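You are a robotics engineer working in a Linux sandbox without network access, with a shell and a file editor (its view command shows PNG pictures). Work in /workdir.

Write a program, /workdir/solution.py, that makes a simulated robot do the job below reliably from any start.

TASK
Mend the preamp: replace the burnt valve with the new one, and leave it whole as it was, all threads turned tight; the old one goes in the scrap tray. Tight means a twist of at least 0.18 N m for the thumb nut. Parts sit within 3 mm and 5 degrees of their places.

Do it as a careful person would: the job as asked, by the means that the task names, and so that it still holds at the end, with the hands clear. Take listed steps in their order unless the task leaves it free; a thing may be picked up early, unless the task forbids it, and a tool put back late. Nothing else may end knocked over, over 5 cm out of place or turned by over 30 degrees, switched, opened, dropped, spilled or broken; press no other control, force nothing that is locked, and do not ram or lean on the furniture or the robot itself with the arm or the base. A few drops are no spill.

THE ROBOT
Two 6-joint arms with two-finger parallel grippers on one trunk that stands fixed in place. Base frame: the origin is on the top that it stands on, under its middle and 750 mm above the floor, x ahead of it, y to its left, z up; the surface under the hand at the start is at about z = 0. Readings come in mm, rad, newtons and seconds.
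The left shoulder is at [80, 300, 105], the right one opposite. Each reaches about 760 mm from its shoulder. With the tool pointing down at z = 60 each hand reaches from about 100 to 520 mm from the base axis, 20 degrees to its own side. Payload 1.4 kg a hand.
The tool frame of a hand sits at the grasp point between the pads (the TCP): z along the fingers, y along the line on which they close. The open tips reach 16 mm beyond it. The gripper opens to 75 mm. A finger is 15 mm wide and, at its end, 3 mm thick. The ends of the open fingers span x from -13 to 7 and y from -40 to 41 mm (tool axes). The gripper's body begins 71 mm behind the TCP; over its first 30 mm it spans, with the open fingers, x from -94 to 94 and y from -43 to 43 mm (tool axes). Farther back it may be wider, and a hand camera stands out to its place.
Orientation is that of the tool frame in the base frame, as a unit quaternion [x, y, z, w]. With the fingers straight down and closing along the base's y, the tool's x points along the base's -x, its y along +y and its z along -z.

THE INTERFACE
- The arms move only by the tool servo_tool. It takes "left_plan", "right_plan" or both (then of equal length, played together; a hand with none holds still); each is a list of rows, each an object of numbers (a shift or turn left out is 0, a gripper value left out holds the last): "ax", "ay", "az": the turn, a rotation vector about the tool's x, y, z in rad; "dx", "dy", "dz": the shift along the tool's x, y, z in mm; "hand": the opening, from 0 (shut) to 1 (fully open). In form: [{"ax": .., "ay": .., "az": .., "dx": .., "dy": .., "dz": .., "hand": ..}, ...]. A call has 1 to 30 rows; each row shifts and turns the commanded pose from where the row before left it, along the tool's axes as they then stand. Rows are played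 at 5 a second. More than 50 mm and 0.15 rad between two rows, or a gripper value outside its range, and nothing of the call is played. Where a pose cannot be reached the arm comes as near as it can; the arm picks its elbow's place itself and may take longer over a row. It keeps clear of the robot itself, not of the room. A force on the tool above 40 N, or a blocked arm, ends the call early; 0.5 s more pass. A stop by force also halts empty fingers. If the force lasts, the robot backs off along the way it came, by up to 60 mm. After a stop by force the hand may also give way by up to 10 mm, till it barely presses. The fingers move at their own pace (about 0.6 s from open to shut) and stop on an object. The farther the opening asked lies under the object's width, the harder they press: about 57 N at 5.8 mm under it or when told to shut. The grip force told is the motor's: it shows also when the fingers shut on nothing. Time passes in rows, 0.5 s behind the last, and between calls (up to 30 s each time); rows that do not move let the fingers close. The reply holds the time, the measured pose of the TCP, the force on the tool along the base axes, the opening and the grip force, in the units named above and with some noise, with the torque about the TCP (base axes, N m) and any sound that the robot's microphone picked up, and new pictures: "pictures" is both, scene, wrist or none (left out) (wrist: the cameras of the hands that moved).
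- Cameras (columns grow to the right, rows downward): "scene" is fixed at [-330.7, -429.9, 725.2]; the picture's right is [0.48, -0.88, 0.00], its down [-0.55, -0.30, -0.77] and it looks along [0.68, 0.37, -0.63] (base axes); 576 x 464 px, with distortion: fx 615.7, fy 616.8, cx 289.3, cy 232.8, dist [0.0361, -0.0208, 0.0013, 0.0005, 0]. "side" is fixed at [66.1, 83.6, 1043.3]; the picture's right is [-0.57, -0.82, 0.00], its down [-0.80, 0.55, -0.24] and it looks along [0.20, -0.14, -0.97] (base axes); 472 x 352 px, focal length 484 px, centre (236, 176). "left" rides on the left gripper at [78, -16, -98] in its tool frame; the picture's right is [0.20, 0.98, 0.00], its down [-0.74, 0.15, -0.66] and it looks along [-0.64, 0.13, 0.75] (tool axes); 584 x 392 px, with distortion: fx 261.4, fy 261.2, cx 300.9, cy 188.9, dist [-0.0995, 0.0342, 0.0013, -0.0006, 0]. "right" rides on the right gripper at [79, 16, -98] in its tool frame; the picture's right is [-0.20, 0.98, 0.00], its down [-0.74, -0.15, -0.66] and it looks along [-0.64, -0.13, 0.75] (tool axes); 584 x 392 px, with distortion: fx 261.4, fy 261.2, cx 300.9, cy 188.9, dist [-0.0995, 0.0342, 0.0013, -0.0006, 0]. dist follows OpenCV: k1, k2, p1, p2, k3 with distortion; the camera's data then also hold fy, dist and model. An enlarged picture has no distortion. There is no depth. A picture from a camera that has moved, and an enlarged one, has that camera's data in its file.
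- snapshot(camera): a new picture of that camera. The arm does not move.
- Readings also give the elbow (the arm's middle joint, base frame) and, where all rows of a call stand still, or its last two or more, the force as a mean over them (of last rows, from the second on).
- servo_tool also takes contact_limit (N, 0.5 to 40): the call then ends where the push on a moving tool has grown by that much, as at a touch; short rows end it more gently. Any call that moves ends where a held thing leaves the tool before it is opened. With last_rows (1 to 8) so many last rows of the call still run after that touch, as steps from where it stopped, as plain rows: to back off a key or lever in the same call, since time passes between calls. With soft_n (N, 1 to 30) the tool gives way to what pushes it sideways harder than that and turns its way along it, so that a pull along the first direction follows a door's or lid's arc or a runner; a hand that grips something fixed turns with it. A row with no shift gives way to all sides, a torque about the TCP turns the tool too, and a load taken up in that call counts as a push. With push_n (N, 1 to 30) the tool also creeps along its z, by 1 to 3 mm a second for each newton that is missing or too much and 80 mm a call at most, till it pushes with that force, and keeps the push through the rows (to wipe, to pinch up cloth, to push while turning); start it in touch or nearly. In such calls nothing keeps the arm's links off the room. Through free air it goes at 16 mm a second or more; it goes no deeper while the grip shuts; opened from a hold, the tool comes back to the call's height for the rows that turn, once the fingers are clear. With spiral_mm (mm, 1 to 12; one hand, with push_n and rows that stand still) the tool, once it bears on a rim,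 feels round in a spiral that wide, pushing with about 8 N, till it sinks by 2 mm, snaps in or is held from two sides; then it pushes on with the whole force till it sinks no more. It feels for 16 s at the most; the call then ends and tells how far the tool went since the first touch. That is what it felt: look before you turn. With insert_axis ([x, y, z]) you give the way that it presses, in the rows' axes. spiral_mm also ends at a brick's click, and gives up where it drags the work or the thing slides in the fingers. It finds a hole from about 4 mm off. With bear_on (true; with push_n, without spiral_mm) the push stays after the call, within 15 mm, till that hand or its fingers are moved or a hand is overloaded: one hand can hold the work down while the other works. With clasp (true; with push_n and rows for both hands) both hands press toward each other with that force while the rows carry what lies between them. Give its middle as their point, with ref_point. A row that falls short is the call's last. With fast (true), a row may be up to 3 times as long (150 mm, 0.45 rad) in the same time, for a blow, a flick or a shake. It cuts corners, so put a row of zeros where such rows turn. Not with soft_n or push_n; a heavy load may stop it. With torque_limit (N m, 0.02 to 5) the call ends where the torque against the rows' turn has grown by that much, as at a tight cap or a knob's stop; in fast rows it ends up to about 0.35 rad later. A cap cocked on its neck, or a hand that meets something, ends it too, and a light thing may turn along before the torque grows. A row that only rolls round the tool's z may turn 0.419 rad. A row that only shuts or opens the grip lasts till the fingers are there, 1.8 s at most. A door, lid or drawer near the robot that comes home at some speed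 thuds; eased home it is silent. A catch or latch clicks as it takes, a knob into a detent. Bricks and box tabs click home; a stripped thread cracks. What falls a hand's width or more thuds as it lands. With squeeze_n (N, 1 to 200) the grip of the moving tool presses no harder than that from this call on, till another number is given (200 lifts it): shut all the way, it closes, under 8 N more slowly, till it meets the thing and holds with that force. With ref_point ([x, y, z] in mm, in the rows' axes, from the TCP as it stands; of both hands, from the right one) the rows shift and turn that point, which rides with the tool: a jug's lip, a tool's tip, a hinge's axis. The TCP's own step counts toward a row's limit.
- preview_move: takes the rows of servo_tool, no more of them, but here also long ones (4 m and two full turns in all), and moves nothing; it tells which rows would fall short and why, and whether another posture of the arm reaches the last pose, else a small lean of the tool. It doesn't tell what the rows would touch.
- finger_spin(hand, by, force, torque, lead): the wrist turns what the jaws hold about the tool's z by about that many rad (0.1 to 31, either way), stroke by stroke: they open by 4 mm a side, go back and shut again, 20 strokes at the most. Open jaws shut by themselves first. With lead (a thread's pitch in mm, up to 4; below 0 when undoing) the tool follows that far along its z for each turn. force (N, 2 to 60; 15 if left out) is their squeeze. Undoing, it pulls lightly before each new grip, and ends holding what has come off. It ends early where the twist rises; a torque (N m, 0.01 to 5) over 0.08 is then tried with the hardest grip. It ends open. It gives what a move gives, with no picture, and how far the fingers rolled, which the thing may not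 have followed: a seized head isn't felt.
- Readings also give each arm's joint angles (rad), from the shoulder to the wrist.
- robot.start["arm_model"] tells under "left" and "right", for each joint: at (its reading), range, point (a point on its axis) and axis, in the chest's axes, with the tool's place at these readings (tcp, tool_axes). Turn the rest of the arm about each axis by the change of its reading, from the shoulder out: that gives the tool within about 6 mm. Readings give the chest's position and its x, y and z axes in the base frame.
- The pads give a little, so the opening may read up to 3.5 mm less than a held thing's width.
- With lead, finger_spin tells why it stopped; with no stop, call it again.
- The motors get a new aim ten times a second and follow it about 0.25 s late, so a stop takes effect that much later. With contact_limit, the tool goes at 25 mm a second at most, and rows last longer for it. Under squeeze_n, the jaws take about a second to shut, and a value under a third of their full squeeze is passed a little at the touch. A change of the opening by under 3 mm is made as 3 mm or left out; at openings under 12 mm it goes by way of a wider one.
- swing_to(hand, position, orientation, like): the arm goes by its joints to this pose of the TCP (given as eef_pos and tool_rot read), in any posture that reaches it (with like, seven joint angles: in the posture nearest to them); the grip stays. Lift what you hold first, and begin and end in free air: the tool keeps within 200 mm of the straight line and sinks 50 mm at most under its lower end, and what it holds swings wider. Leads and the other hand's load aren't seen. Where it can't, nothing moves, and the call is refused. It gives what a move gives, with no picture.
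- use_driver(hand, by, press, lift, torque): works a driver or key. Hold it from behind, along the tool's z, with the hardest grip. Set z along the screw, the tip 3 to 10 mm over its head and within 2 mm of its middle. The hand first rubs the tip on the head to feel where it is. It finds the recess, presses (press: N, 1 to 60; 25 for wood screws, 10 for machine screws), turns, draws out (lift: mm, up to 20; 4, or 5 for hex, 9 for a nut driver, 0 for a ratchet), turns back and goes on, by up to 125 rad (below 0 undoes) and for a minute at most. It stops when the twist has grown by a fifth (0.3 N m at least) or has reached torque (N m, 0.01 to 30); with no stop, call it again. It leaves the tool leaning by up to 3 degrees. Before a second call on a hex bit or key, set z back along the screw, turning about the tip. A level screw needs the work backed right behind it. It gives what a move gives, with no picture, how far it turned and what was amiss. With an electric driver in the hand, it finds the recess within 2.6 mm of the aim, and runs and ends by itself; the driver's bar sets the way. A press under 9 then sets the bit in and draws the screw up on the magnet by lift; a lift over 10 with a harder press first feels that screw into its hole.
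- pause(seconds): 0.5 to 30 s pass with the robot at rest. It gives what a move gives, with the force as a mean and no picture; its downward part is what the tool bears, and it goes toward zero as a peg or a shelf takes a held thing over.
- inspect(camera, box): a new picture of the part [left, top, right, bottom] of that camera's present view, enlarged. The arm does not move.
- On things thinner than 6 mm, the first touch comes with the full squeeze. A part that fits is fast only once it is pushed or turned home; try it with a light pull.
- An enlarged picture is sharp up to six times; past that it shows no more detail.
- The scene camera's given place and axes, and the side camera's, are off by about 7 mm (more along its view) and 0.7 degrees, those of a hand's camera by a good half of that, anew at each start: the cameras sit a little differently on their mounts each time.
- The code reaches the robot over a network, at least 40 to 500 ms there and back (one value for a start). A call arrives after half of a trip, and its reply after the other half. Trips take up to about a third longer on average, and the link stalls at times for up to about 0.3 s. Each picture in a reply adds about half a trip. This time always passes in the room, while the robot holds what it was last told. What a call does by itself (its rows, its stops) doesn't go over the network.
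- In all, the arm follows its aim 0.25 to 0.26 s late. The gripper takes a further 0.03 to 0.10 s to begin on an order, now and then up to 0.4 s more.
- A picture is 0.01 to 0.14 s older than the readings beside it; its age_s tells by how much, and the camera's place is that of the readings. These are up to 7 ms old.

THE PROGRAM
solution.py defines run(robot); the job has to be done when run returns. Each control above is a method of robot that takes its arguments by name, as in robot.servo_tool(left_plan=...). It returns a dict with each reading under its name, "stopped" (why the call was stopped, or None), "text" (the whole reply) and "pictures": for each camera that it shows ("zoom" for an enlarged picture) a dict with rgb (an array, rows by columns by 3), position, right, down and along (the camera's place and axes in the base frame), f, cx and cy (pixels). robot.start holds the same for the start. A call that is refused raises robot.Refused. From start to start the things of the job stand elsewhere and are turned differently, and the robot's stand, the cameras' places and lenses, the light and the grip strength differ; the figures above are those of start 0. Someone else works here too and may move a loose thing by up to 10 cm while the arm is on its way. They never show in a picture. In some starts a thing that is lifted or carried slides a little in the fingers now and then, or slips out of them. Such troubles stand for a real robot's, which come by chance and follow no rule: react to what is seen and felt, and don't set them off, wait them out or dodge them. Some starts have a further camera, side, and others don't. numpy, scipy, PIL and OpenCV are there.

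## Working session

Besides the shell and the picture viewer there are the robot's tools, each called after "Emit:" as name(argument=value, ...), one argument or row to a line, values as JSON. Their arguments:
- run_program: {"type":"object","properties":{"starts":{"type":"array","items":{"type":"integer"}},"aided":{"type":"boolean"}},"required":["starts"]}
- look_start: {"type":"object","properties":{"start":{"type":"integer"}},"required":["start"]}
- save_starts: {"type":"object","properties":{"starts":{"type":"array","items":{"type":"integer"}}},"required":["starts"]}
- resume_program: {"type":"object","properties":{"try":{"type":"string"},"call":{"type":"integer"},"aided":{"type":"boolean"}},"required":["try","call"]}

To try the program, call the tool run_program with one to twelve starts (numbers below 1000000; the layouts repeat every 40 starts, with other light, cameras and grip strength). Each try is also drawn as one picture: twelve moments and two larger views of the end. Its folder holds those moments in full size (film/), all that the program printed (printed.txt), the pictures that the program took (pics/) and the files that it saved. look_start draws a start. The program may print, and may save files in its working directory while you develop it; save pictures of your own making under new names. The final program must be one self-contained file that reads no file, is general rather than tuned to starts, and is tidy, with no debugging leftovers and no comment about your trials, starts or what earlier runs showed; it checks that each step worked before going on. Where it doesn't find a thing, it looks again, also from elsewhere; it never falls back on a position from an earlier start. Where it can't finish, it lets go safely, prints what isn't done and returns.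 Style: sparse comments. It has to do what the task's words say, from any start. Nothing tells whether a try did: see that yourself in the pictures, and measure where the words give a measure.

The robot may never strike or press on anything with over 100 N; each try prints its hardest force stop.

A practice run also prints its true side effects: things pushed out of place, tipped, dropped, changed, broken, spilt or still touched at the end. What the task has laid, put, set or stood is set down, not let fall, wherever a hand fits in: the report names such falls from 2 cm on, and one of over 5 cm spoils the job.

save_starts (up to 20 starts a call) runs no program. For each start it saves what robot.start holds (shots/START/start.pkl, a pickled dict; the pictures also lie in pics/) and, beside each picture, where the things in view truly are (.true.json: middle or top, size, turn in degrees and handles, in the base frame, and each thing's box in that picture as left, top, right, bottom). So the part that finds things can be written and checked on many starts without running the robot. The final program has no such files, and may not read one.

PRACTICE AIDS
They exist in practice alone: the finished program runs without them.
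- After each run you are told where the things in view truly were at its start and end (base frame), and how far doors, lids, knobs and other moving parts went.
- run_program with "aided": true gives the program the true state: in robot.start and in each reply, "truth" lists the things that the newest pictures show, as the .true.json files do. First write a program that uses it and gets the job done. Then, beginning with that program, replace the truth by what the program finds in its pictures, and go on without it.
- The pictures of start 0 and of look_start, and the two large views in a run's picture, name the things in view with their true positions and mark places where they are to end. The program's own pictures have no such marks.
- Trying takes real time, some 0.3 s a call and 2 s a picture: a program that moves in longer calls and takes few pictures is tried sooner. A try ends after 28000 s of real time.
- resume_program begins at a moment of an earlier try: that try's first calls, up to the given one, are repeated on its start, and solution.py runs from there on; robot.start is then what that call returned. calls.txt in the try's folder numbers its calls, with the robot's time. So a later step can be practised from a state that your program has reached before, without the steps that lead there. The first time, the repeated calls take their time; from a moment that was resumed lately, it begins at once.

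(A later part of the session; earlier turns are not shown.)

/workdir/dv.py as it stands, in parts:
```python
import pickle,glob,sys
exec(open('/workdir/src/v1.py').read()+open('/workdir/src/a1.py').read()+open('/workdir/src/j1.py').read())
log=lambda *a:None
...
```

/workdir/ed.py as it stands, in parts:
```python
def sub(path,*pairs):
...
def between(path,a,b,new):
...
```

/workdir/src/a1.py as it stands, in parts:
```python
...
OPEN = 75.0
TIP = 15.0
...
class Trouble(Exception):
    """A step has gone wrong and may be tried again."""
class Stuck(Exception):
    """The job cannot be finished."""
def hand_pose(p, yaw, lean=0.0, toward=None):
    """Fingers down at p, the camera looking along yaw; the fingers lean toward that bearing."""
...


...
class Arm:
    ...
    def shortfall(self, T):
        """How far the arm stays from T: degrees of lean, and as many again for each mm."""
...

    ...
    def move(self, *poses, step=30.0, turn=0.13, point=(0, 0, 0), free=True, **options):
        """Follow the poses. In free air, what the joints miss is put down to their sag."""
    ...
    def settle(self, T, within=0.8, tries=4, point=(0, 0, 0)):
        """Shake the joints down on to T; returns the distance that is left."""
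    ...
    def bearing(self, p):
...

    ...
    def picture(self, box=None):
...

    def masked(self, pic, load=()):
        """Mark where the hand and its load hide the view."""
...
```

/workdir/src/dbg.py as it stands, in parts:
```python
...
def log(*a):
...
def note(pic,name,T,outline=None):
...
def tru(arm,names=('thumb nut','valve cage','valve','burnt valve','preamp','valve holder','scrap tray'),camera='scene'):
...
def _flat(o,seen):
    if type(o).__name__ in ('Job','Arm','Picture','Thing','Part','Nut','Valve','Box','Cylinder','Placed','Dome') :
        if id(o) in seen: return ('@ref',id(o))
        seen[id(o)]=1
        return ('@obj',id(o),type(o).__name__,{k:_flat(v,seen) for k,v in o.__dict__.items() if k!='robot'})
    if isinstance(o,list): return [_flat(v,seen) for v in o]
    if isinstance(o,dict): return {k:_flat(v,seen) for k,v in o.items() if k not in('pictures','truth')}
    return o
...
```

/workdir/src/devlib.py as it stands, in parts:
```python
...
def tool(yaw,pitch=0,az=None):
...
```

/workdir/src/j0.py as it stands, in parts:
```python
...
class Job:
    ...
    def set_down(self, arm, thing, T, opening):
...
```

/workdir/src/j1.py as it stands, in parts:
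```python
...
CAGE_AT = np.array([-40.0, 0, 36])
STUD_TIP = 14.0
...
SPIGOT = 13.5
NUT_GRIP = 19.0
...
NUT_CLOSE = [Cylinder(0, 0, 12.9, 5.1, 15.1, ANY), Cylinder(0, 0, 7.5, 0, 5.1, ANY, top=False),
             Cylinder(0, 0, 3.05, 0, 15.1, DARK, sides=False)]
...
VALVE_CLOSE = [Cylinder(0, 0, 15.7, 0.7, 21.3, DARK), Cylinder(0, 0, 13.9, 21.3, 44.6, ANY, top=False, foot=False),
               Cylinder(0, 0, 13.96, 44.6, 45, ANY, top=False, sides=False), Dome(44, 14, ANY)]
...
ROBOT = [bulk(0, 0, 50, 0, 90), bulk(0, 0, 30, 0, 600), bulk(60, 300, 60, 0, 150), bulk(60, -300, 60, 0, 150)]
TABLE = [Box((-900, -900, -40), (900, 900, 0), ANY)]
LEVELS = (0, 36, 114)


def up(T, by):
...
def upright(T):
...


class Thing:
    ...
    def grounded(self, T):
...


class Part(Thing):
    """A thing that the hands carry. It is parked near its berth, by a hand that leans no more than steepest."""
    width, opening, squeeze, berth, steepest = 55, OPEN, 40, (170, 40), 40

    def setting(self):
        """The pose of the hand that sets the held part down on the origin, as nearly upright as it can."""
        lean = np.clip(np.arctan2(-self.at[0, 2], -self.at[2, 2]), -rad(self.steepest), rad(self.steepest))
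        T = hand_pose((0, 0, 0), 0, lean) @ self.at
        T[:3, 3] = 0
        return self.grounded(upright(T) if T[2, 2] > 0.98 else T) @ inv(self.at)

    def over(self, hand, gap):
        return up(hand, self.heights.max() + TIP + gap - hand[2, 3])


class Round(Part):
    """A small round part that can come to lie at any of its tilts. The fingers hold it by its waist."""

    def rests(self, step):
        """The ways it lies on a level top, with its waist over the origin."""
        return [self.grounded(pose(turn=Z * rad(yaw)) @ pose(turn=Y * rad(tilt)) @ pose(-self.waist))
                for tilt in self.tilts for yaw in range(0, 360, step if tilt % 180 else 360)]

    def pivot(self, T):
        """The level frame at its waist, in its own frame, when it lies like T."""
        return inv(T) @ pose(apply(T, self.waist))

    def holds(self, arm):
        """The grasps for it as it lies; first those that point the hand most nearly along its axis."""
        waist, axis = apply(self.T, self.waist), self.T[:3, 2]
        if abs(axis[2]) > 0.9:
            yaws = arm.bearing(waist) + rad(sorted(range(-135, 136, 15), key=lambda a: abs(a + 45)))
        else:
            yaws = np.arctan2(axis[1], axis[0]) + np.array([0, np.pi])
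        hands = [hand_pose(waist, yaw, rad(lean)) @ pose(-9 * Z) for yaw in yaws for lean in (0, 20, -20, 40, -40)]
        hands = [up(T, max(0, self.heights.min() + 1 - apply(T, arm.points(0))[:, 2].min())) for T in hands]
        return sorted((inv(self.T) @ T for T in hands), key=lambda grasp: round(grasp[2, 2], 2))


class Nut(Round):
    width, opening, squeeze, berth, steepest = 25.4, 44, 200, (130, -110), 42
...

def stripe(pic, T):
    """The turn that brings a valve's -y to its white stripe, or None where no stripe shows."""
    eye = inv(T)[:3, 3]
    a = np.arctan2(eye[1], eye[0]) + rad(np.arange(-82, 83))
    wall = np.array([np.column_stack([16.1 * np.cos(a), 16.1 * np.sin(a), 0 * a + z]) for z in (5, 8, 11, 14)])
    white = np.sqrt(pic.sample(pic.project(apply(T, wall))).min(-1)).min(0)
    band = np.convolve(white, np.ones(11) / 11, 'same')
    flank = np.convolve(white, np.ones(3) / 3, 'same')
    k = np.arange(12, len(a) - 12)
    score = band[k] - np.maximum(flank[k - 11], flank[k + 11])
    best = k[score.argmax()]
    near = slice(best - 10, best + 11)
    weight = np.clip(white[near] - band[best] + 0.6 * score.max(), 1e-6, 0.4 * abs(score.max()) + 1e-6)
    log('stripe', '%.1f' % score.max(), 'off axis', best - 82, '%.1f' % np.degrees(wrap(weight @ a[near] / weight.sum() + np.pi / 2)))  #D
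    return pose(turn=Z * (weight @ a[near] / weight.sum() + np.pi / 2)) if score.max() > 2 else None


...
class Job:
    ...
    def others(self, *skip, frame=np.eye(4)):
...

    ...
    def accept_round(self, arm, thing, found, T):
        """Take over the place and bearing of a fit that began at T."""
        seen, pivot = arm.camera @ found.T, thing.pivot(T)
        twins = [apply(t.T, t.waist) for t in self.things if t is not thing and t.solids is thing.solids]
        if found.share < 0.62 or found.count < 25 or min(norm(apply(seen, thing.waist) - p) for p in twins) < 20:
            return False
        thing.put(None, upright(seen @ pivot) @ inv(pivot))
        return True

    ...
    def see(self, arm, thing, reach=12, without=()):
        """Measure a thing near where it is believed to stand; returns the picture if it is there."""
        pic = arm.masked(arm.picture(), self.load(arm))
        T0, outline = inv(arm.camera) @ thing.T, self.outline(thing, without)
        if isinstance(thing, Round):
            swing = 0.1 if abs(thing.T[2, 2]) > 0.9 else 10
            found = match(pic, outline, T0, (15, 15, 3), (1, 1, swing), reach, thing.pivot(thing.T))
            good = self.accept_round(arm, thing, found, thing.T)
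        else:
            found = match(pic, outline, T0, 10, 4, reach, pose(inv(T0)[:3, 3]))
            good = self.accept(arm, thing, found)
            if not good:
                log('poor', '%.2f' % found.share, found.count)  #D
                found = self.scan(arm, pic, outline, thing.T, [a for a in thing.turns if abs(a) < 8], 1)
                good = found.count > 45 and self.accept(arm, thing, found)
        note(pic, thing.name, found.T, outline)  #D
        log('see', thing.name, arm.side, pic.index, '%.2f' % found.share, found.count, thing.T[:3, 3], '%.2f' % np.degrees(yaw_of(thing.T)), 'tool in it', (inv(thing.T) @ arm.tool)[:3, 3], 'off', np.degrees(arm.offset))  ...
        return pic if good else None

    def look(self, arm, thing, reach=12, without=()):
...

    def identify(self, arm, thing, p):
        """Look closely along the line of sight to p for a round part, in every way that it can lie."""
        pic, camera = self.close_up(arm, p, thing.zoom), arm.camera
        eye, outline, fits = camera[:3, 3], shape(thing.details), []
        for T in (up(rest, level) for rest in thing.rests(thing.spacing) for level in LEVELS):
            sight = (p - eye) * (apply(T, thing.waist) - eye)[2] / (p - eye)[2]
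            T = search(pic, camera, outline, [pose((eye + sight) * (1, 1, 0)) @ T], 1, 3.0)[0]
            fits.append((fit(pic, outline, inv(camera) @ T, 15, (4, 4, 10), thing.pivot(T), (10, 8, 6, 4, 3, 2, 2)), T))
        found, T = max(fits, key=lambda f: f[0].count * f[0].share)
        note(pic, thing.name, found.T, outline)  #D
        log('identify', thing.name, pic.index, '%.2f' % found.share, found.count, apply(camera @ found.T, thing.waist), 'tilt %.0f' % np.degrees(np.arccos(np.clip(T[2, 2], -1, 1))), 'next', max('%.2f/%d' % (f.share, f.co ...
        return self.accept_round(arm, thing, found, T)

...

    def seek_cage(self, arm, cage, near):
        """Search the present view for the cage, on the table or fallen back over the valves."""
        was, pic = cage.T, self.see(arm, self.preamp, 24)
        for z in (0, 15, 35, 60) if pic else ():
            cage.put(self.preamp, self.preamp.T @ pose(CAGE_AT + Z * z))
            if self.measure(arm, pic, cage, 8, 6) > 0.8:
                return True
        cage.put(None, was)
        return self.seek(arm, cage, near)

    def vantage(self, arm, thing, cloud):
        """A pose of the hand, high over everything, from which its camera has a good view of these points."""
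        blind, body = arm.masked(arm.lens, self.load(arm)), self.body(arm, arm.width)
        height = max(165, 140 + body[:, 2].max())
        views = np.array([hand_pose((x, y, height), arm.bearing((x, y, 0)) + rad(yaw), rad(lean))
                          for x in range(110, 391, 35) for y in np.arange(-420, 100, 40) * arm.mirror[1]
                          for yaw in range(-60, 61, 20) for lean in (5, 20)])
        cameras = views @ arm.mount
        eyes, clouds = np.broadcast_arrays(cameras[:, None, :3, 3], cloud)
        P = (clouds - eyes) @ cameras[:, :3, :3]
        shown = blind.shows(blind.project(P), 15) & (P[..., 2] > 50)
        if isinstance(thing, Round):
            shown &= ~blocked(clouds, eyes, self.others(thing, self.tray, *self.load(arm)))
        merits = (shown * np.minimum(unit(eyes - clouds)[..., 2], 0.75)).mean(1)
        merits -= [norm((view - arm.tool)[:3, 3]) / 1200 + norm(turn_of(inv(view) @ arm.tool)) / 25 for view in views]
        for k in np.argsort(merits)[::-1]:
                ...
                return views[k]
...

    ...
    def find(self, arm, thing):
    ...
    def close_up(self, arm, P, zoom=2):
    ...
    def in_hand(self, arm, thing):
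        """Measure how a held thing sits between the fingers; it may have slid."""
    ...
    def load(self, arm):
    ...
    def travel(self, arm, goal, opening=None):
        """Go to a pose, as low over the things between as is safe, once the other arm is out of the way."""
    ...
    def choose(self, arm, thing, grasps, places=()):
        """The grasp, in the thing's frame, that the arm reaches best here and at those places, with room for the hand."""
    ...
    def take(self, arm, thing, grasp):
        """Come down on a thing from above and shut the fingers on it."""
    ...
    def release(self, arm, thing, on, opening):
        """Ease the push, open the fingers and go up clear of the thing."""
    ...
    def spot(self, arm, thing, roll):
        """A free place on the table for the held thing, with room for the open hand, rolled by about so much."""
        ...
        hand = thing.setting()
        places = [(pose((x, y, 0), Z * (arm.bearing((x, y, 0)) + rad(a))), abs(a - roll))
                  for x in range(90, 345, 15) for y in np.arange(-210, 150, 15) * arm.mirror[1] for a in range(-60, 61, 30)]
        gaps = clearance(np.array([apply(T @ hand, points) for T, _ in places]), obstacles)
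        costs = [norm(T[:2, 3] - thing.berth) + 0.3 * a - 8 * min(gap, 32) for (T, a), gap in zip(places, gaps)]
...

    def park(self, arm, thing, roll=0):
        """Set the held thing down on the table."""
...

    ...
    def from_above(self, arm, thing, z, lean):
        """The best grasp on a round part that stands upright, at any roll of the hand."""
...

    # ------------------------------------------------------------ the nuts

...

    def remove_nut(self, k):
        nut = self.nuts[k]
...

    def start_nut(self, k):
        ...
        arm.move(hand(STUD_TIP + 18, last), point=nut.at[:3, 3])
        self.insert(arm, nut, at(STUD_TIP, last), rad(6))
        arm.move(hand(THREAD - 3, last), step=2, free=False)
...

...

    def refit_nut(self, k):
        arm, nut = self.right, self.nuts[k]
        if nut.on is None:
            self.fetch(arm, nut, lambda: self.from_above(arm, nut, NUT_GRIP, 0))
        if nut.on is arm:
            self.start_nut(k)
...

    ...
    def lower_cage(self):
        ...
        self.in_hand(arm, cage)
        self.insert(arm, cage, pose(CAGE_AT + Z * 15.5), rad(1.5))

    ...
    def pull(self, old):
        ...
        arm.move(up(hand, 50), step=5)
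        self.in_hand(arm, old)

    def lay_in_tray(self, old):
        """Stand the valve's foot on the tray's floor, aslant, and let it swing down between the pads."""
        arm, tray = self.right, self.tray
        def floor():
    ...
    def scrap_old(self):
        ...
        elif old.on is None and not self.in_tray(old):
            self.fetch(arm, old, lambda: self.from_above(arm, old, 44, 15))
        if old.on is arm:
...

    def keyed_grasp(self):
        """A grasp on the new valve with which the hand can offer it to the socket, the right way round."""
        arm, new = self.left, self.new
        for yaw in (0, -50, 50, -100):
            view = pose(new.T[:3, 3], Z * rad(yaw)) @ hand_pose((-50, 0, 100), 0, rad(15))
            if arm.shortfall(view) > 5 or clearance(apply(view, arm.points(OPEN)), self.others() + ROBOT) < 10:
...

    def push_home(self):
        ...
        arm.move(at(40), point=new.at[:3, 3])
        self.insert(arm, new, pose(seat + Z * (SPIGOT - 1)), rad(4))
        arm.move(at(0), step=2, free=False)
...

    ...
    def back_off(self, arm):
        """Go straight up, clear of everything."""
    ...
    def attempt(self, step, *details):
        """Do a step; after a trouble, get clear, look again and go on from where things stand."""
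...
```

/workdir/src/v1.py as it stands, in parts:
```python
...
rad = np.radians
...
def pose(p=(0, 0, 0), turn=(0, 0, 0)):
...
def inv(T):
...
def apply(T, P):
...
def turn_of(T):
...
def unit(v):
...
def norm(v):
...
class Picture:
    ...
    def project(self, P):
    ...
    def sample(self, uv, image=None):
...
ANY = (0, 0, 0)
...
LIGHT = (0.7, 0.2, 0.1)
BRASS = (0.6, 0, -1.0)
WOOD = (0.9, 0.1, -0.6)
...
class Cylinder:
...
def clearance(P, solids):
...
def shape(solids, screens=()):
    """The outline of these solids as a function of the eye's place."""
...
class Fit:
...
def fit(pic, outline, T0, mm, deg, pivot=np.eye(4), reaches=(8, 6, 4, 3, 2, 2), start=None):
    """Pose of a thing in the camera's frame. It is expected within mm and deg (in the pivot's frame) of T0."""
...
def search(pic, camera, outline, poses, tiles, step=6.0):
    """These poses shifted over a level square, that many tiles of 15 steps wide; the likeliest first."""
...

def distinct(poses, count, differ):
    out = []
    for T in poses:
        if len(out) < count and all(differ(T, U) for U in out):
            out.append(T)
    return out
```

```bash
cd /workdir && cat t_col.py; cat ed.py; cat ov.py; cat hl.sh; cat sm.py; cat fake.py; ls; ls runs 2>/dev/null | tail -20
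```

```text
from dv import *
import re
def fits(d):
    out={}
    with open(d+'/fits.pkl','rb') as f:
        while True:
            try: i,n,(T,r),h=pickle.load(f);out[i,n]=T
            except EOFError: return out
def tints(pic,T,r,zs):
    eye=inv(T)[:3,3];a=np.arange(24)*np.pi/12;n=np.column_stack([np.cos(a),np.sin(a),0*a])
    P=np.vstack([n*r+Z*z for z in zs]);N=np.vstack([n]*len(zs))
    P=P[(unit(eye-P)*N).sum(1)>0.25];uv=pic.project(apply(T,P));uv=uv[pic.shows(uv)]
    if len(uv)<3: return None
    c=pic.sample(uv)+5;m=np.median(c,0)
    return np.r_[(m[0]-m[1])/(m[0]+m[1]),(m[0]-m[2])/(m[0]+m[2]),m.mean()/np.median(pic.rgb)]
A={'valve':[],'nut':[]}
for d in sorted(glob.glob('runs/016*'))+sorted(glob.glob('runs/019*')):
    L=load(d[5:]);F=fits(d)
    for l in open(d+'/log.txt'):
        m=re.match(r'(in hand|identify|measure) (thumb nut|new valve|valve) (\d+) (?:\d+ )?([01]\.\d+) (\d+)',l)
        if not m: continue
        k='nut' if 'nut' in m[2] else 'valve';i=int(m[3])
        if m[1]!='identify' and (float(m[4])<0.8 or i%2): continue
        t=tints(getpic(L[i]),F[i,m[2]],*((12.7,(8,10,12)) if k=='nut' else (15.5,(5,10,15))))
        if t is None: continue
        if m[1]=='identify':
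            if float(m[4])>0.55: print(d[14:],i,k,m[4],t,end=' | ')
        else: A[k].append(t)
for k,v in A.items(): print('\n',k,len(v),'\n',np.percentile(v,[0,3,50,97,100],axis=0))
def sub(path,*pairs):
    s=open(path).read()
    for a,b in zip(pairs[::2],pairs[1::2]):
        assert s.count(a)==1,(s.count(a),a)
        s=s.replace(a,b)
    open(path,'w').write(s)
def between(path,a,b,new):
    s=open(path).read();i=s.index(a);j=s.index(b,i+1) if b else len(s)
    open(path,'w').write(s[:i]+new+s[j:])
"""ov.py cols scale run:idx,idx run:idx ... -> v/a.png with the logged fits drawn"""
from dv import *
ims=[];cols=int(sys.argv[1]);sc=float(sys.argv[2])
for a in sys.argv[3:]:
    r,ids=a.split(':');L=load(r)
    for i in ids.split(','):
        e=L[int(i)];pic=getpic(e);im=cv2.resize(((pic.rgb[:,:,::-1]/255)**.7*255).astype(np.uint8),None,fx=sc,fy=sc,interpolation=cv2.INTER_CUBIC if sc>1 else cv2.INTER_AREA)
        for n,(T,rows) in e.get('fits',{}).items():
            if rows is not None: im=draw(pic,lambda eye:rows,T,sc,im)
        cv2.putText(im,f"{r[4:]}:{int(i)%len(L)}",(5,16),0,.5,(0,255,255),1);ims.append(im)
cv2.imwrite('v/a.png',mont(ims,cols))
# hl.sh run fromCheck toCheck : high-level lines only
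awk -v a="CHECK $2" -v b="CHECK $3" '$0~a{f=1} $0~b{f=0} f' runs/$1/log.txt | grep -E "^(${5:-DROP|SLIP|TROUBLE|identify|seek|choose|spot|  TRUTH|stripe|in hand|see (valve |new|thumb|cage)|poor|Trace})" | sed -E "s/ off \[.*//; s/ tool in it.*//; s/  +/ /g; s/\('(preamp|valve cage|scrap tray|valve holder)'[^)]*\),? ?//g; s/\.0\b//g" | cut -c1-${4:-150}
import sys,glob,re
for d in sorted(glob.glob('runs/%s_*'%sys.argv[1])):
    t=open(d+'/log.txt').read().split('\n');ph='start';out=[];feel=[];ex=[]
    for l in t:
        if l.startswith('CHECK'):ph=l.split()[1]
        elif l.startswith(('TROUBLE','SLIP','poor')):ex.append(ph+':'+l[:70].replace('TROUBLE ',''))
        elif 'heard: ' in l and 'snap' not in l:ex.append(ph+':'+re.search(r"heard: [^']*",l).group(0))
        elif l.startswith('feel'):feel.append(('|' if l.split()[1]=='0' else '')+l.split()[1])
        elif l.startswith('pull'):out.append('pull%.1f'%float(l.split()[1]))
        elif l.startswith('cage ends'):out.append('ends'+re.sub(r'\s+',' ',l[9:]))
        elif l.startswith('tighten'):v=l[9:-1].split();out.append('T%d:%s'%(len(v)-1,v[-1]))
        elif l.startswith('push'):out.append('push'+l.split()[1])
    print(d[9:],'feel',' '.join(feel),' '.join(out))
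    for e in ex[:int(sys.argv[2]) if len(sys.argv)>2 else 8]:print('     ',e)
"""kinematic stand-in: perfect arm, blank pictures; for catching slips of the pen"""
import pickle,sys,os
from tr import truth
os.makedirs('/tmp/fk',exist_ok=True)
src=open('/workdir/solution.py').read();os.chdir('/tmp/fk')
for f in os.listdir('.'):os.remove(f)
exec(src.replace('- low > 5','- low > 500'))
class Fake:
    class Refused(Exception):pass
    def __init__(s,n): s.start=pickle.load(open(f'/workdir/shots/{n}/start.pkl','rb'));s.n=n
    def snapshot(s,camera,box=None): return dict(pictures={camera:s.start['pictures'][camera]})
    inspect=snapshot
CMD={};ROWS=[0];JOB=[None]
def _call(self,name,**o):
    T=CMD.setdefault(id(self),self.forward(self.q));q=self.q;off=self.offset;self.offset=0*off
    rows=o.get(self.side+'_plan',[]);assert name!='servo_tool' or 0<len(rows)<=30;ROWS[0]+=len(rows)+3
    for r in rows:
        g=lambda ks:np.array([r.get(k,0) for k in ks]);d,a=g(('dx','dy','dz')),g(('ax','ay','az'));p=3 if o.get('fast') else 1
        assert norm(d)<=50*p and norm(a)<=.15*p,(d,a)
        T=T@pose(d,a)
        if 'hand' in r:self.readings[self.side+'_width']=max(r['hand']*75,55 if norm((JOB[0].cage.T@pose(Z*46)-self.tool)[:2,3])<15 else 26)
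    if rows:q=self.aim.copy()
    self.offset=off;CMD[id(self)]=T;qq=self.read('joint angles');qq[self.used]=q;self.readings[self.side+'_joint angles']=qq
    self.readings[self.side+'_ft_torque']=[0,0,3]
    return dict(stopped='torque' if 'torque_limit' in o and not o.get('fast') else None,text='click')
Arm.call=_call;Arm.led=lambda s,p:p
match=lambda pic,o,T0,*a,**k:(o(inv(T0)[:3,3]),Fit(T0,1.,99))[1]
Arm.calibrate=lambda *a:0
Job.seek=Job.seek_round=lambda *a:True
_stripe=stripe;stripe=lambda *a:(_stripe(*a),np.eye(4))[1]
def _survey(job):
    JOB[0]=job;T=truth(job.right.robot.n)
    for th,name,alt in((job.preamp,'preamp',0),(job.tray,'scrap tray',(300,-380)),(job.holder,'valve holder',(290,190))):
        t=[t for t in T if t['name']==name];th.at=pose(t[0]['centre'][:2]+[0],Z*rad(t[0]['yaw'])) if t else pose((*alt,0),-Z*1.57)
    job.right.move(hand_pose((200,-200,168),rad(20)));job.burnt=int(os.environ.get('B',0))
    print('--',job.right.robot.n,job.preamp.T[:2,3],np.degrees(yaw_of(job.preamp.T)))
Job.survey=_survey
if __name__=='__main__':
    SHOW=os.environ.get('SHOW','spot,choose').split(',')
    log=lambda *a:print(*a) if a[0] in SHOW or str(a[0]).startswith('Trace') else None
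    for n in map(int,sys.argv[1:]):
        t=time.time();ROWS[0]=0;run(Fake(n));print('cpu %.0f s, robot %.0f s'%(time.time()-t,ROWS[0]/5))
__pycache__
ana1.py
cal2.py
cal3.py
cal4.py
cal_fing.py
cal_pre.py
dv.py
ed.py
edit1.py
edit2.py
fake.py
fing.pkl
hard.pkl
hl.sh
hold.pkl
kin.py
lg.sh
mk.sh
mont.py
o1.txt
ov.py
p1.py
pics
pre.pkl
runs
sg.sh
shots
slam.py
sm.py
solution.py
src
start0
stiff.py
summ.py
t_cal.py
t_col.py
t_fit0.py
t_fit1.py
t_fit2.py
t_fit3.py
t_id.py
t_nut.py
t_r2.py
t_reach.py
t_search.py
t_stat.py
t_str.py
t_var.py
t_vm.py
tl.sh
tr.py
v
viewlog.py
016_start106
016_start107
016_start108
016_start109
016_start5
016_start8
017_start110
017_start111
017_start112
017_start113
017_start114
017_start115
018_start110
018_start111
018_start112
018_start113
019_start104
019_start105
019_start110
019_start112
```

```bash
cd /workdir && cp src/j1.py src/j1_019.py && cp src/v1.py src/v1_019.py && cat > edit3.py <<'EOF'
from ed import *
sub('src/v1.py','BRASS = (0.6, 0, -1.0)','BRASS = (0.85, 0, -1.0)',
'''def distinct(poses, count, differ):
    out = []
    for T in poses:
        if len(out) < count and all(differ(T, U) for U in out):
            out.append(T)
    return out''','''def distinct(poses, count, differ):
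    out = []
    for T in poses:
        if all(differ(T, U) for U in out):
            out.append(T)
        if len(out) == count:
            break
    return out''')
J='src/j1.py'
between(J,'class Part(Thing):','def stripe(','''class Part(Thing):
    """A thing that the hands carry. It is parked near its berth, as nearly as may be at its resting tilt."""
    width, opening, squeeze, berth, resting, waist = 55, OPEN, 40, (170, 40), 0, 0 * Z

    def setting(self):
        """The pose of the hand that sets the held part down on the origin."""
        askew = np.arctan2(-self.at[0, 2], -self.at[2, 2])
        lean = np.clip(askew - np.copysign(rad(self.resting), askew), -STEEPEST, STEEPEST)
        T = hand_pose((0, 0, 0), 0, lean) @ self.at
        T[:3, 3] = 0
        return self.grounded((upright(T) if lean == askew else T) @ pose(-self.waist)) @ inv(self.at)

    def over(self, hand, gap):
        return up(hand, self.heights.max() + TIP + gap - hand[2, 3])


class Round(Part):
    """A small round part that can come to lie at any of its tilts. The fingers hold it by its waist."""

    stands = property(lambda self: self.T[2, 2] > 0.9)

    def rests(self, step):
        """The ways it lies on a level top, with its waist over the origin."""
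        return [self.grounded(pose(turn=Z * rad(yaw)) @ pose(turn=Y * rad(tilt)) @ pose(-self.waist))
                for tilt in self.tilts for yaw in range(0, 360, step if tilt % 180 else 360)]

    def pivot(self, T):
        """The level frame at its waist, in its own frame, when it lies like T."""
        return inv(T) @ pose(apply(T, self.waist))

    def holds(self, arm, leans):
        """The grasps for it as it lies; first those that point the hand most nearly along its axis."""
        waist, axis = apply(self.T, self.waist), self.T[:3, 2]
        if abs(axis[2]) > 0.9:
            yaws = arm.bearing(waist) + rad(sorted(range(-135, 136, 15), key=lambda a: abs(a + 45)))
        else:
            yaws = np.arctan2(axis[1], axis[0]) + np.array([0, np.pi])
        hands = [hand_pose(waist, yaw, rad(lean)) @ pose(-7 * Z) for yaw in yaws for lean in leans]
        hands = [up(T, max(0, self.heights.min() - apply(T, arm.points(0))[:, 2].min())) for T in hands]
        return sorted((inv(self.T) @ T for T in hands), key=lambda grasp: round(grasp[2, 2], 2))

    def coloured(self, pic, T):
        """Whether the near side of its band has its colour: warm enough and not too bright."""
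        r, z = self.band
        P = np.vstack([Cylinder(0, 0, r, z - k, z + k, ANY).points() for k in (1, 2.5)])
        near = np.argsort(-P[:, :2] @ inv(T)[:2, 3])[:len(P) // 3]
        red, green, blue = np.median(pic.sample(pic.project(apply(T, P[near]))), 0) + 5
        return (red - blue) / (red + blue) > self.warmth and (red + green + blue) / 3 < self.glare * np.median(pic.rgb)


class Nut(Round):
    width, opening, squeeze, berth, resting, waist = 25.4, 44, 200, (130, -110), 0, 10 * Z
    tilts, details, zoom, spacing, least = (0, 59, 90, 180), NUT_CLOSE, 3, 30, 0.62
    band, warmth, glare = (12.7, 10), 0.25, np.inf


class Valve(Round):
    width, opening, squeeze, berth, resting, waist = 27.6, 46, 35, (260, 60), 94, 33 * Z
    tilts, details, zoom, spacing, least = (0, 94), VALVE_CLOSE, 2, 15, 0.52
    band, warmth, glare = (15.5, 10), 0.12, 0.8


''')
sub(J,'LEVELS = (0, 36, 114)\n','LEVELS = (0, 36, 114)\nSTEEPEST = rad(41)\n',
'''        if found.share < 0.62 or found.count < 25 or min(''','''        if found.share < thing.least or found.count < 25 or min(''',
'''            good = self.accept_round(arm, thing, found, thing.T)
''','''            good = thing.coloured(pic, found.T) and self.accept_round(arm, thing, found, thing.T)
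''')
between(J,'    def identify(','    def seek_cage(','''    def borne(self, thing):
        """A test whether a pose leaves a round part resting on the table or on something."""
        solids = self.others(thing, self.tray, *self.load(self.busy)) + TABLE
        return lambda T: abs(clearance(apply(T, thing.points), solids)) < 8

    def identify(self, arm, thing, p):
        """Look closely along the line of sight to p for a round part, in every way that it can lie."""
        pic, camera, borne = self.close_up(arm, p, thing.zoom), arm.camera, self.borne(thing)
        eye, fits = camera[:3, 3], [(Fit(inv(camera) @ pose(p), 0.0, 0), pose(p))]
        for T in (up(rest, level) for rest in thing.rests(thing.spacing) for level in LEVELS):
            sight = (p - eye) * (apply(T, thing.waist) - eye)[2] / (p - eye)[2]
            T = pose((eye + sight) * (1, 1, 0)) @ T
            outline = shape(thing.details, self.others(thing, self.tray, frame=T))
            T = search(pic, camera, outline, [T], 1, 3.0)[0]
            if borne(T):
                found = fit(pic, outline, inv(camera) @ T, 15, (4, 4, 10), thing.pivot(T), (10, 8, 6, 4, 3, 2, 2))
                if found.count > 40 and thing.coloured(pic, found.T):
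                    fits.append((found, T))
        found, T = max(fits, key=lambda f: f[0].count * f[0].share)
        note(pic, thing.name, found.T, shape(thing.details))  #D
        log('identify', thing.name, pic.index, '%.2f' % found.share, found.count, apply(camera @ found.T, thing.waist), 'tilt %.0f' % np.degrees(np.arccos(np.clip(T[2, 2], -1, 1))), 'next', max(['%.2f/%d' % (f.share, f.count) for f, U in fits if U[:3, 2] @ T[:3, 2] < 0.7] + ['']))  #D
        return found, T

    def seek_round(self, arm, thing, near):
        """Search the present view for a round part, and go closer to one that shows poorly."""
        pic = self.see(arm, self.preamp, 24) or arm.masked(arm.picture(), self.load(arm))
        ray, borne = lambda T: unit(apply(T, thing.waist) - arm.camera[:3, 3]), self.borne(thing)
        poses = [pose((*near[:2, 3], level)) @ T for T in thing.rests(2 * thing.spacing) for level in LEVELS]
        twins = [ray(t.T) for t in self.things if t is not thing and t.solids is thing.solids]
        poses = (T for T in search(pic, arm.camera, shape(thing.solids), poses, 5, 4.0)
                 if all(norm(ray(T) - twin) > 0.06 for twin in twins) and borne(T))
        fits = [(Fit(None, 0.0, 0), None)]
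        for T in distinct(poses, 5, lambda T, U: norm(ray(T) - ray(U)) > 0.1):
            if fits[-1][0].share < 0.8:
                fits.append(self.identify(arm, thing, apply(T, thing.waist)))
        found, T = max(fits, key=lambda f: f[0].share)
        if found.share < 0.42:
            return False
        if found.share < 0.8:
            seen = arm.camera @ found.T
            self.travel(arm, self.vantage(arm, thing, apply(seen, thing.points), 0.92))
            found, T = self.identify(arm, thing, apply(seen, thing.waist))
        return self.accept_round(arm, thing, found, T)

''')
sub(J,'def vantage(self, arm, thing, cloud):','def vantage(self, arm, thing, cloud, steep=0.75):',
'np.minimum(unit(eyes - clouds)[..., 2], 0.75)','np.minimum(unit(eyes - clouds)[..., 2], steep)')
between(J,'    def park(','    def remove_nut(' if 0 else '    # ------------------------------------------------------------ the nuts','''    def set_down(self, arm, thing, place):
        self.travel(arm, up(place @ thing.setting(), 30))
        self.in_hand(arm, thing)
        hand = place @ thing.setting()
        arm.move(up(hand, 8), step=6)
        for depth in (7, 15):
            arm.move(up(hand, -depth), step=2.5, free=False)
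            if arm.tool[2, 3] > hand[2, 3] - depth + 3.5:
                break
        self.release(arm, thing, None, thing.opening)

    def park(self, arm, thing, roll=0):
        """Set the held thing down: the new valve in its holder if it can be, else on the table."""
        if not (thing is self.new and self.stand_in_holder(arm)):
            self.set_down(arm, thing, self.spot(arm, thing, roll))
            self.see(arm, thing)

    def set_afresh(self, thing):
        """Take a round part as it lies and set it down in the open, turned, and nearer to upright if it isn't."""
        def step():
            if thing.on is None or isinstance(thing.on, Thing):
                arms = sorted((self.right, self.left), key=lambda arm: norm(arm.pivots[0] - thing.T[:3, 3]))
                grasps = [self.choose(arm, thing, thing.holds(arm, (0, 20, -20, 40, -40))) for arm in arms]
                k = int(grasps[0] is None and grasps[1] is not None)
                self.take(arms[k], thing, grasps[k])
                self.busy.move(up(self.busy.tool, 30), step=5)
            self.park(self.busy, thing, 90)

        self.attempt(step)
        if thing.on is None:
            self.find(self.busy, thing)
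        tru(self.busy, camera=self.busy.side)  #D

    def fetch(self, arm, thing, choice):
        """Lift a round part by the grasp that choice gives; while it gives none, set the part down afresh."""
        for _ in range(6):
            grasp = choice()
            if grasp is not None:
                self.take(arm, thing, grasp)
                return arm.move(up(arm.tool, SPIGOT + 20), step=4)
            self.set_afresh(thing)
        raise Stuck(f'the {thing.name} cannot be taken the right way')

    def align(self, arm, thing, base, at):
        """Hold a thing at this pose in the frame of another, as the camera sees the two."""
        for _ in range(4):
            self.look(arm, base)
            self.in_hand(arm, thing)
            goal = base.T @ at
            off = inv(goal) @ thing.T
            log('align', off[:3, 3], np.degrees(turn_of(off)))  #D
            if norm(off[:2, 3]) < 0.7 and abs(off[2, 3]) < 2 and norm(turn_of(off)) < rad(1.2):
                break
            arm.move(goal @ inv(thing.at), step=4, point=thing.at[:3, 3])
            arm.settle(goal @ inv(thing.at), 0.6, 3, thing.at[:3, 3])

    def feel_in(self, arm, thing, T, twist):
        """Lower a thing to where it first meets its seat and feel round until it sinks in."""
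        drift = np.zeros(3)
        for r in (0, 2, 3.5, 5):
            ring = [(r * np.cos(a), r * np.sin(a), np.sin(2 * a)) for a in np.arange(0, 2 * np.pi, 2 / r)] if r else []
            arm.move(*[T @ pose(np.array([x, y, -6.5]) - drift, Z * twist * s) @ inv(thing.at)
                       for x, y, s in ring + [(0, 0, 0)]], step=2, free=False, point=thing.at[:3, 3])
            off = (inv(T) @ thing.T)[:3, 3]
            log('feel', r, off)  #D
            if off[2] < -4:
                return True
            drift += np.clip(off, -4, 4) * (0.7, 0.7, 0)
        return False

    def insert(self, arm, thing, base, at, twist):
        """Bring a thing just over this pose in the frame of another, where it meets its seat, and get it started."""
        for _ in range(4):
            arm.move(base.T @ up(at, 5) @ inv(thing.at), step=4, point=thing.at[:3, 3])
            self.align(arm, thing, base, up(at, 5))
            if self.feel_in(arm, thing, base.T @ at, twist):
                return
        self.back_off(arm)
        if base is self.preamp:
            self.park(arm, thing)
        raise Trouble(f'the {thing.name} does not go in')

''')
sub(J,'self.insert(arm, nut, at(STUD_TIP, last), rad(6))','self.insert(arm, nut, self.preamp, at(STUD_TIP, last), rad(6))',
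'self.insert(arm, cage, pose(CAGE_AT + Z * 15.5), rad(1.5))','self.insert(arm, cage, self.preamp, pose(CAGE_AT + Z * 15.5), rad(1.5))',
'self.insert(arm, new, pose(seat + Z * (SPIGOT - 1)), rad(4))','self.insert(arm, new, self.preamp, pose(seat + Z * (SPIGOT - 1)), rad(4))',
'for a in range(-60, 61, 30)]\n        gaps','for a in range(-90, 91, 30)]\n        gaps',
'''    def refit_nut(self, k):
        arm, nut = self.right, self.nuts[k]
        if nut.on is None:
            self.fetch(arm, nut, lambda: self.from_above(arm, nut, NUT_GRIP, 0))
''','''    def nut_grasp(self, nut):
        """The best grasp from straight above on a loose nut, if it stands."""
        p = apply(nut.T, Z * NUT_GRIP)
        hands = [hand_pose(p, self.right.bearing(p) + rad(a)) for a in sorted(range(-90, 91, 15), key=abs)]
        return self.choose(self.right, nut, [inv(nut.T) @ hand for hand in hands]) if nut.stands else None

    def refit_nut(self, k):
        arm, nut = self.right, self.nuts[k]
        if nut.on is None:
            self.fetch(arm, nut, lambda: self.nut_grasp(nut))
''',
'''        self.in_hand(arm, old)
        foot = apply''','''        self.in_hand(arm, old)
        if abs(old.at[2, 2]) < 0.5:
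            return self.set_down(arm, old, floor())
        foot = apply''',
'lambda: self.from_above(arm, old, 44, 15))','lambda: self.choose(arm, old, old.holds(arm, [0])))',
'''        for yaw in (0, -50, 50, -100):
            view''','''        for yaw in (0, -50, 50, -100) if new.stands else ():
            view''',
'''    def keyed_grasp(self):''','''    def stand_in_holder(self, arm):
        """Put the held new valve back in its holder; returns False if the hand holds it too far askew for that."""
        new, holder = self.new, self.holder
        obstacles, points = self.others(new) + ROBOT + TABLE, arm.points(new.opening)
        hand = lambda at, z: holder.T @ up(at, z) @ inv(new.at)

        def cost(at):
            outward = hand(at, 0)[:2, 2] @ unit((holder.T[:3, 3] - arm.pivots[0])[:2])
            room = clearance(apply(hand(at, 0), points), obstacles)
            return arm.shortfall(hand(at, 0)) + arm.shortfall(hand(at, 45)) + max(0, 12 - room) - outward

        at = min((pose(Z * 20, Z * rad(a)) for a in range(0, 360, 15)), key=cost)
        log('holder', cost(at), np.degrees(np.arccos(-new.at[2, 2])))  #D
        if cost(at) > 3:
            return False
        self.find(arm, holder)
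        self.travel(arm, hand(at, 40))
        self.look(arm, holder, 24)
        self.insert(arm, new, holder, up(at, SPIGOT), rad(4))
        arm.move(hand(at, -2), step=2, free=False)
        self.release(arm, new, holder, new.opening)
        new.at = at
        return True

    def keyed_grasp(self):''')
EOF
python3 edit3.py && sed -i "s/('Job','Arm','Picture','Thing','Part','Nut','Valve','Box','Cylinder','Placed','Dome')/('Job','Arm','Picture','Thing','Part','Nut','Valve','Box','Cylinder','Placed','Dome')/" src/dbg.py && sh mk.sh e7 && SHOW=choose,TROUBLE python3 fake.py 0 | cut -c1-120 | head -20; cat t_id.py; cat dv.py
```

```text
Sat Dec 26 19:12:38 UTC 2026
-- 0 [ 273. -148.] -84.0
choose 0 [0. 0. 0.]
choose 0 [0. 0.]
choose 2 [0. 0. 0.]
choose 0 [0. 0. 0.]
choose 7 [0.]
TROUBLE Trouble('the thumb nut is not where it was')
choose 7 [0.]
TROUBLE Trouble('the thumb nut is not where it was')
choose 7 [0.]
TROUBLE Trouble('the thumb nut is not where it was')
choose 7 [0.]
TROUBLE Trouble('the thumb nut is not where it was')
choose 7 [0.]
TROUBLE Trouble('the thumb nut is not where it was')
choose 7 [0.]
TROUBLE Trouble('the thumb nut is not where it was')
choose 7 [0.]
TROUBLE Trouble('the thumb nut is not where it was')
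Stopped, because the thumb nut is not where it was. Not done: tightening the second nut; tightening the first nut.
from dv import *
import re,json,time
def identify(close,cam,thing,p,levels):
    view=inv(cam);outline=shape(thing.details);fits=[];ray=p-cam[:3,3]
    for rest in thing.rests(30):
      for h in levels:
        w=apply(rest,thing.waist);q=cam[:3,3]+ray*(w[2]+h-cam[2,3])/ray[2]
        T=search(close,cam,outline,[pose(q-w)@rest],1,3.0)[0]
        fits.append(fit(close,outline,view@T,15,(6,6,0.1),thing.waist,(10,8,6,4,3,2,2)))
    return sorted(fits,key=lambda f:-f.count*f.share),outline
ims=[]
for d in sorted(glob.glob('runs/%s*'%sys.argv[1])):
    L=load(d[5:])
    for i,j,t in re.findall(r'SHOT (\d+) (\d+) (.*)',open(d+'/log.txt').read()):
        t=json.loads(t);e=L[int(i)];cam=e['tool']@e['mount'];pic=getpic(e);close=getpic(L[int(j)]);c=np.array(t['centre'])
        thing=thumb_nut(None,None) if 'nut' in t['name'] else valve('v',None,None)
        t0=time.time();ranks=[]
        rests=[pose(c*(1,1,0)+(40,-20,h))@T for T in thing.rests(60 if 'nut' in t['name'] else 30) for h in (0,36)]
        ray=lambda T:unit(apply(T,thing.waist)-cam[:3,3])
        for o in (thing.solids,thing.details):
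          C=distinct(search(pic,cam,shape(o),rests,5,4.),12,lambda T,U:norm(ray(T)-ray(U))>0.1)
          k=[norm(ray(T)-unit(c-cam[:3,3]))<0.13 for T in C];ranks.append(k.index(True) if any(k) else None)
        t1=time.time()
        s='%s:%s true z%d tilt %d'%(d[14:],i,c[2],t['tilt'])
        if not any(k): print(s,ranks,'NOT FOUND');continue
        p=apply(C[k.index(True)],thing.waist);F,out=identify(close,cam,thing,p,(0,36));tilt=lambda f:np.degrees(np.arccos((cam@f.T)[2,2]))
        b=F[0];o=[f for f in F if abs(tilt(f)-tilt(b))>20 or (f.T[:3,2]@b.T[:3,2])<0.7][0]
        print(s,ranks,'z%d'%p[2],'| best tilt %d %.2f/%d'%(tilt(b),b.share,b.count),(apply(cam@b.T,thing.waist)-c).round(),'| next %d %.2f/%d'%(tilt(o),o.share,o.count),'%.1fs %.1fs'%(t1-t0,time.time()-t1))
        ims.append(crop(draw(close,out,b.T,2),close,b.T,thing.waist,70 if 'nut' in t['name'] else 90,2))
cv2.imwrite('v/%s.png'%sys.argv[1],mont(ims,6 if len(ims)>8 else 4))
import pickle,glob,sys
exec(open('/workdir/src/v1.py').read()+open('/workdir/src/a1.py').read()+open('/workdir/src/j1.py').read())
log=lambda *a:None
from mont import mont
np.set_printoptions(precision=2,suppress=True,linewidth=170)
def toolpose(rd,side):
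    T=np.eye(4);T[:3,:3]=Rotation.from_quat(rd[side+'_tool_rot']).as_matrix();T[:3,3]=rd[side+'_eef_pos'];return T
def draw(pic,outline,T,sc=2,im=None,gamma=0.7):
    if im is None:
        im=cv2.resize(((pic.rgb[:,:,::-1]/255)**gamma*255).astype(np.uint8),None,fx=sc,fy=sc,interpolation=cv2.INTER_CUBIC)
    rows,uv,n=in_picture(pic,outline(inv(T)[:3,3]),T)
    if len(rows)==0: return im
    o,c=seek_edges(pic,rows,uv,n,2)
    for p,a,b in zip(uv,o,c):
        q=((p+0.5)*sc-0.5)*16
        cv2.circle(im,(int(q[0]),int(q[1])),16,(0,255,0) if abs(a)<1 and b>0.15 else (0,0,255),-1,cv2.LINE_AA,4)
    return im
def logs(pat): return pickle.load(open(glob.glob(f'/workdir/runs/{pat}/log.pkl')[0],'rb'))
NOM={'right':pose([78.6,16.3,-98.3],rad([-29.51,-36.24,96.81])),'left':pose([78.6,-16.3,-98.7],rad([-34.34,-27.98,74.72]))}
_V,_G=pickle.load(open('/workdir/fing.pkl','rb'))
def mount(side,s):
    x=[g[2] for g in _G if g[:2]==(side,s)][0];return NOM[side]@pose(x[:3],x[3:])
def hide_hand(pic,M,w,side):
    m=np.array([1,1 if side=='right' else -1,1])
    for a,sg in((_V[:7],-1),(_V[7:14],1)):
        for idx in ((2,3,4,5,6),(0,1,2,6)):
            pic.hide(apply(inv(M),(np.vstack([a[list(idx)]]+([[[7,0,-70],[-45,0,-70],[6,sg*25,-72]]] if 0 in idx else [[[7,0,-13]]]))+sg*Y*w/2)*m))
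    pic.hide(apply(inv(M),np.array([[7,-62,-64],[7,0,-64],[0,62,-70],[25,62,-100],[25,-62,-100]])*m))
def truth_pose(tr,name='preamp'):
    t=[t for t in tr if t['name']==name][0];return pose(t['centre'][:2]+[0],Z*rad(t['yaw']))
def bundle(views,make,p,sig,reaches=(4,3,2,2),pose_sig=(5,2),verbose=True):
    """views: [pics,T]; make(p)->solids,screens"""
    p=np.array(p,float);p0=p.copy();sig=np.array(sig,float);n=len(p)
    for reach in reaches:
        H=np.diag(1/sig**2);g=-(p-p0)/sig**2;keep=[];allr=[]
        for v in views:
            T=v[1];eye=inv(T)[:3,3];sol,scr=make(p)
            base=[s.outline(eye) for s in sol]
            vis=np.concatenate([~blocked(b[:,:3],eye,[o for o in list(sol)+list(scr) if o is not s]) for b,s in zip(base,sol)])
            rows=np.vstack(base);dP=[]
            for k in range(n):
                for h in (1e-3,-1e-3):
                    pp=p.copy();pp[k]+=h;r2=np.vstack([s.outline(eye) for s in make(pp)[0]])
                    if r2.shape==rows.shape:dP.append((r2[:,:3]-rows[:,:3])/h);break
                else:dP.append(0*rows[:,:3])
            JJ=[];oo=[];cc=[]
            for pic in v[0]:
                r,uv,nn=in_picture(pic,np.c_[rows,np.arange(len(rows))][vis],T);idx=r[:,12].astype(int);r=r[:,:12]
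                if len(r)==0:continue
                o,c=seek_edges(pic,r,uv,nn,reach)
                J=[((pic.project(apply(T,r[:,:3]+0.01*d[idx]))-uv)*nn).sum(1)/0.01 for d in dP]
                J+=[((pic.project(apply(T@pose(d[:3],d[3:]),r[:,:3]))-uv)*nn).sum(1)/d.sum() for d in np.diag([.01]*3+[1e-4]*3)]
                JJ.append(np.array(J).T);oo.append(o);cc.append(c)
            J=np.vstack(JJ);o=np.concatenate(oo);c=np.concatenate(cc)
            w=c/(1+(o/(reach/3))**2)**2;allr.append(o[c>.3])
            A=J.T@(J*w[:,None]);b=J.T@(w*o)
            Ai=np.linalg.inv(A[n:,n:]+np.diag(1/np.r_[[pose_sig[0]]*3,[rad(pose_sig[1])]*3]**2))
            H+=A[:n,:n]-A[:n,n:]@Ai@A[n:,:n];g+=b[:n]-A[:n,n:]@Ai@b[n:];keep.append((Ai,A[n:,:n],b[n:]))
        d=np.linalg.solve(H,g);p+=d
        for v,(Ai,B,b) in zip(views,keep):
            x=Ai@(b-B@d);v[1]=v[1]@pose(x[:3],x[3:])
    if verbose:print('mad',np.median(np.abs(np.concatenate(allr))),'\n',p,'\n',np.sqrt(np.diag(np.linalg.inv(H)))*0.3)
    return p
def onplane(pic,T,uv,z):
    C=inv(T);d=pic.rays(uv)@C[:3,:3].T;return C[:3,3]+d*((z-C[2,3])/d[:,2])[:,None]
import viewlog
def getpic(e):
    p=object.__new__(Picture);p.__dict__.update(e['pic']);p.rgb=cv2.imdecode(e['pic']['rgb'],1).astype(np.float32);p.hidden=cv2.imdecode(e['pic']['hidden'],0);return p
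def load(pat):
    L=viewlog.load(pat)
    return L
def crop(im,pic,T,P,half,sc):
    u,v=(pic.project(apply(T,P))*sc).astype(int);h=int(half*sc)
    im=cv2.copyMakeBorder(im,h,h,h,h,cv2.BORDER_CONSTANT);return im[v:v+2*h,u:u+2*h]
```

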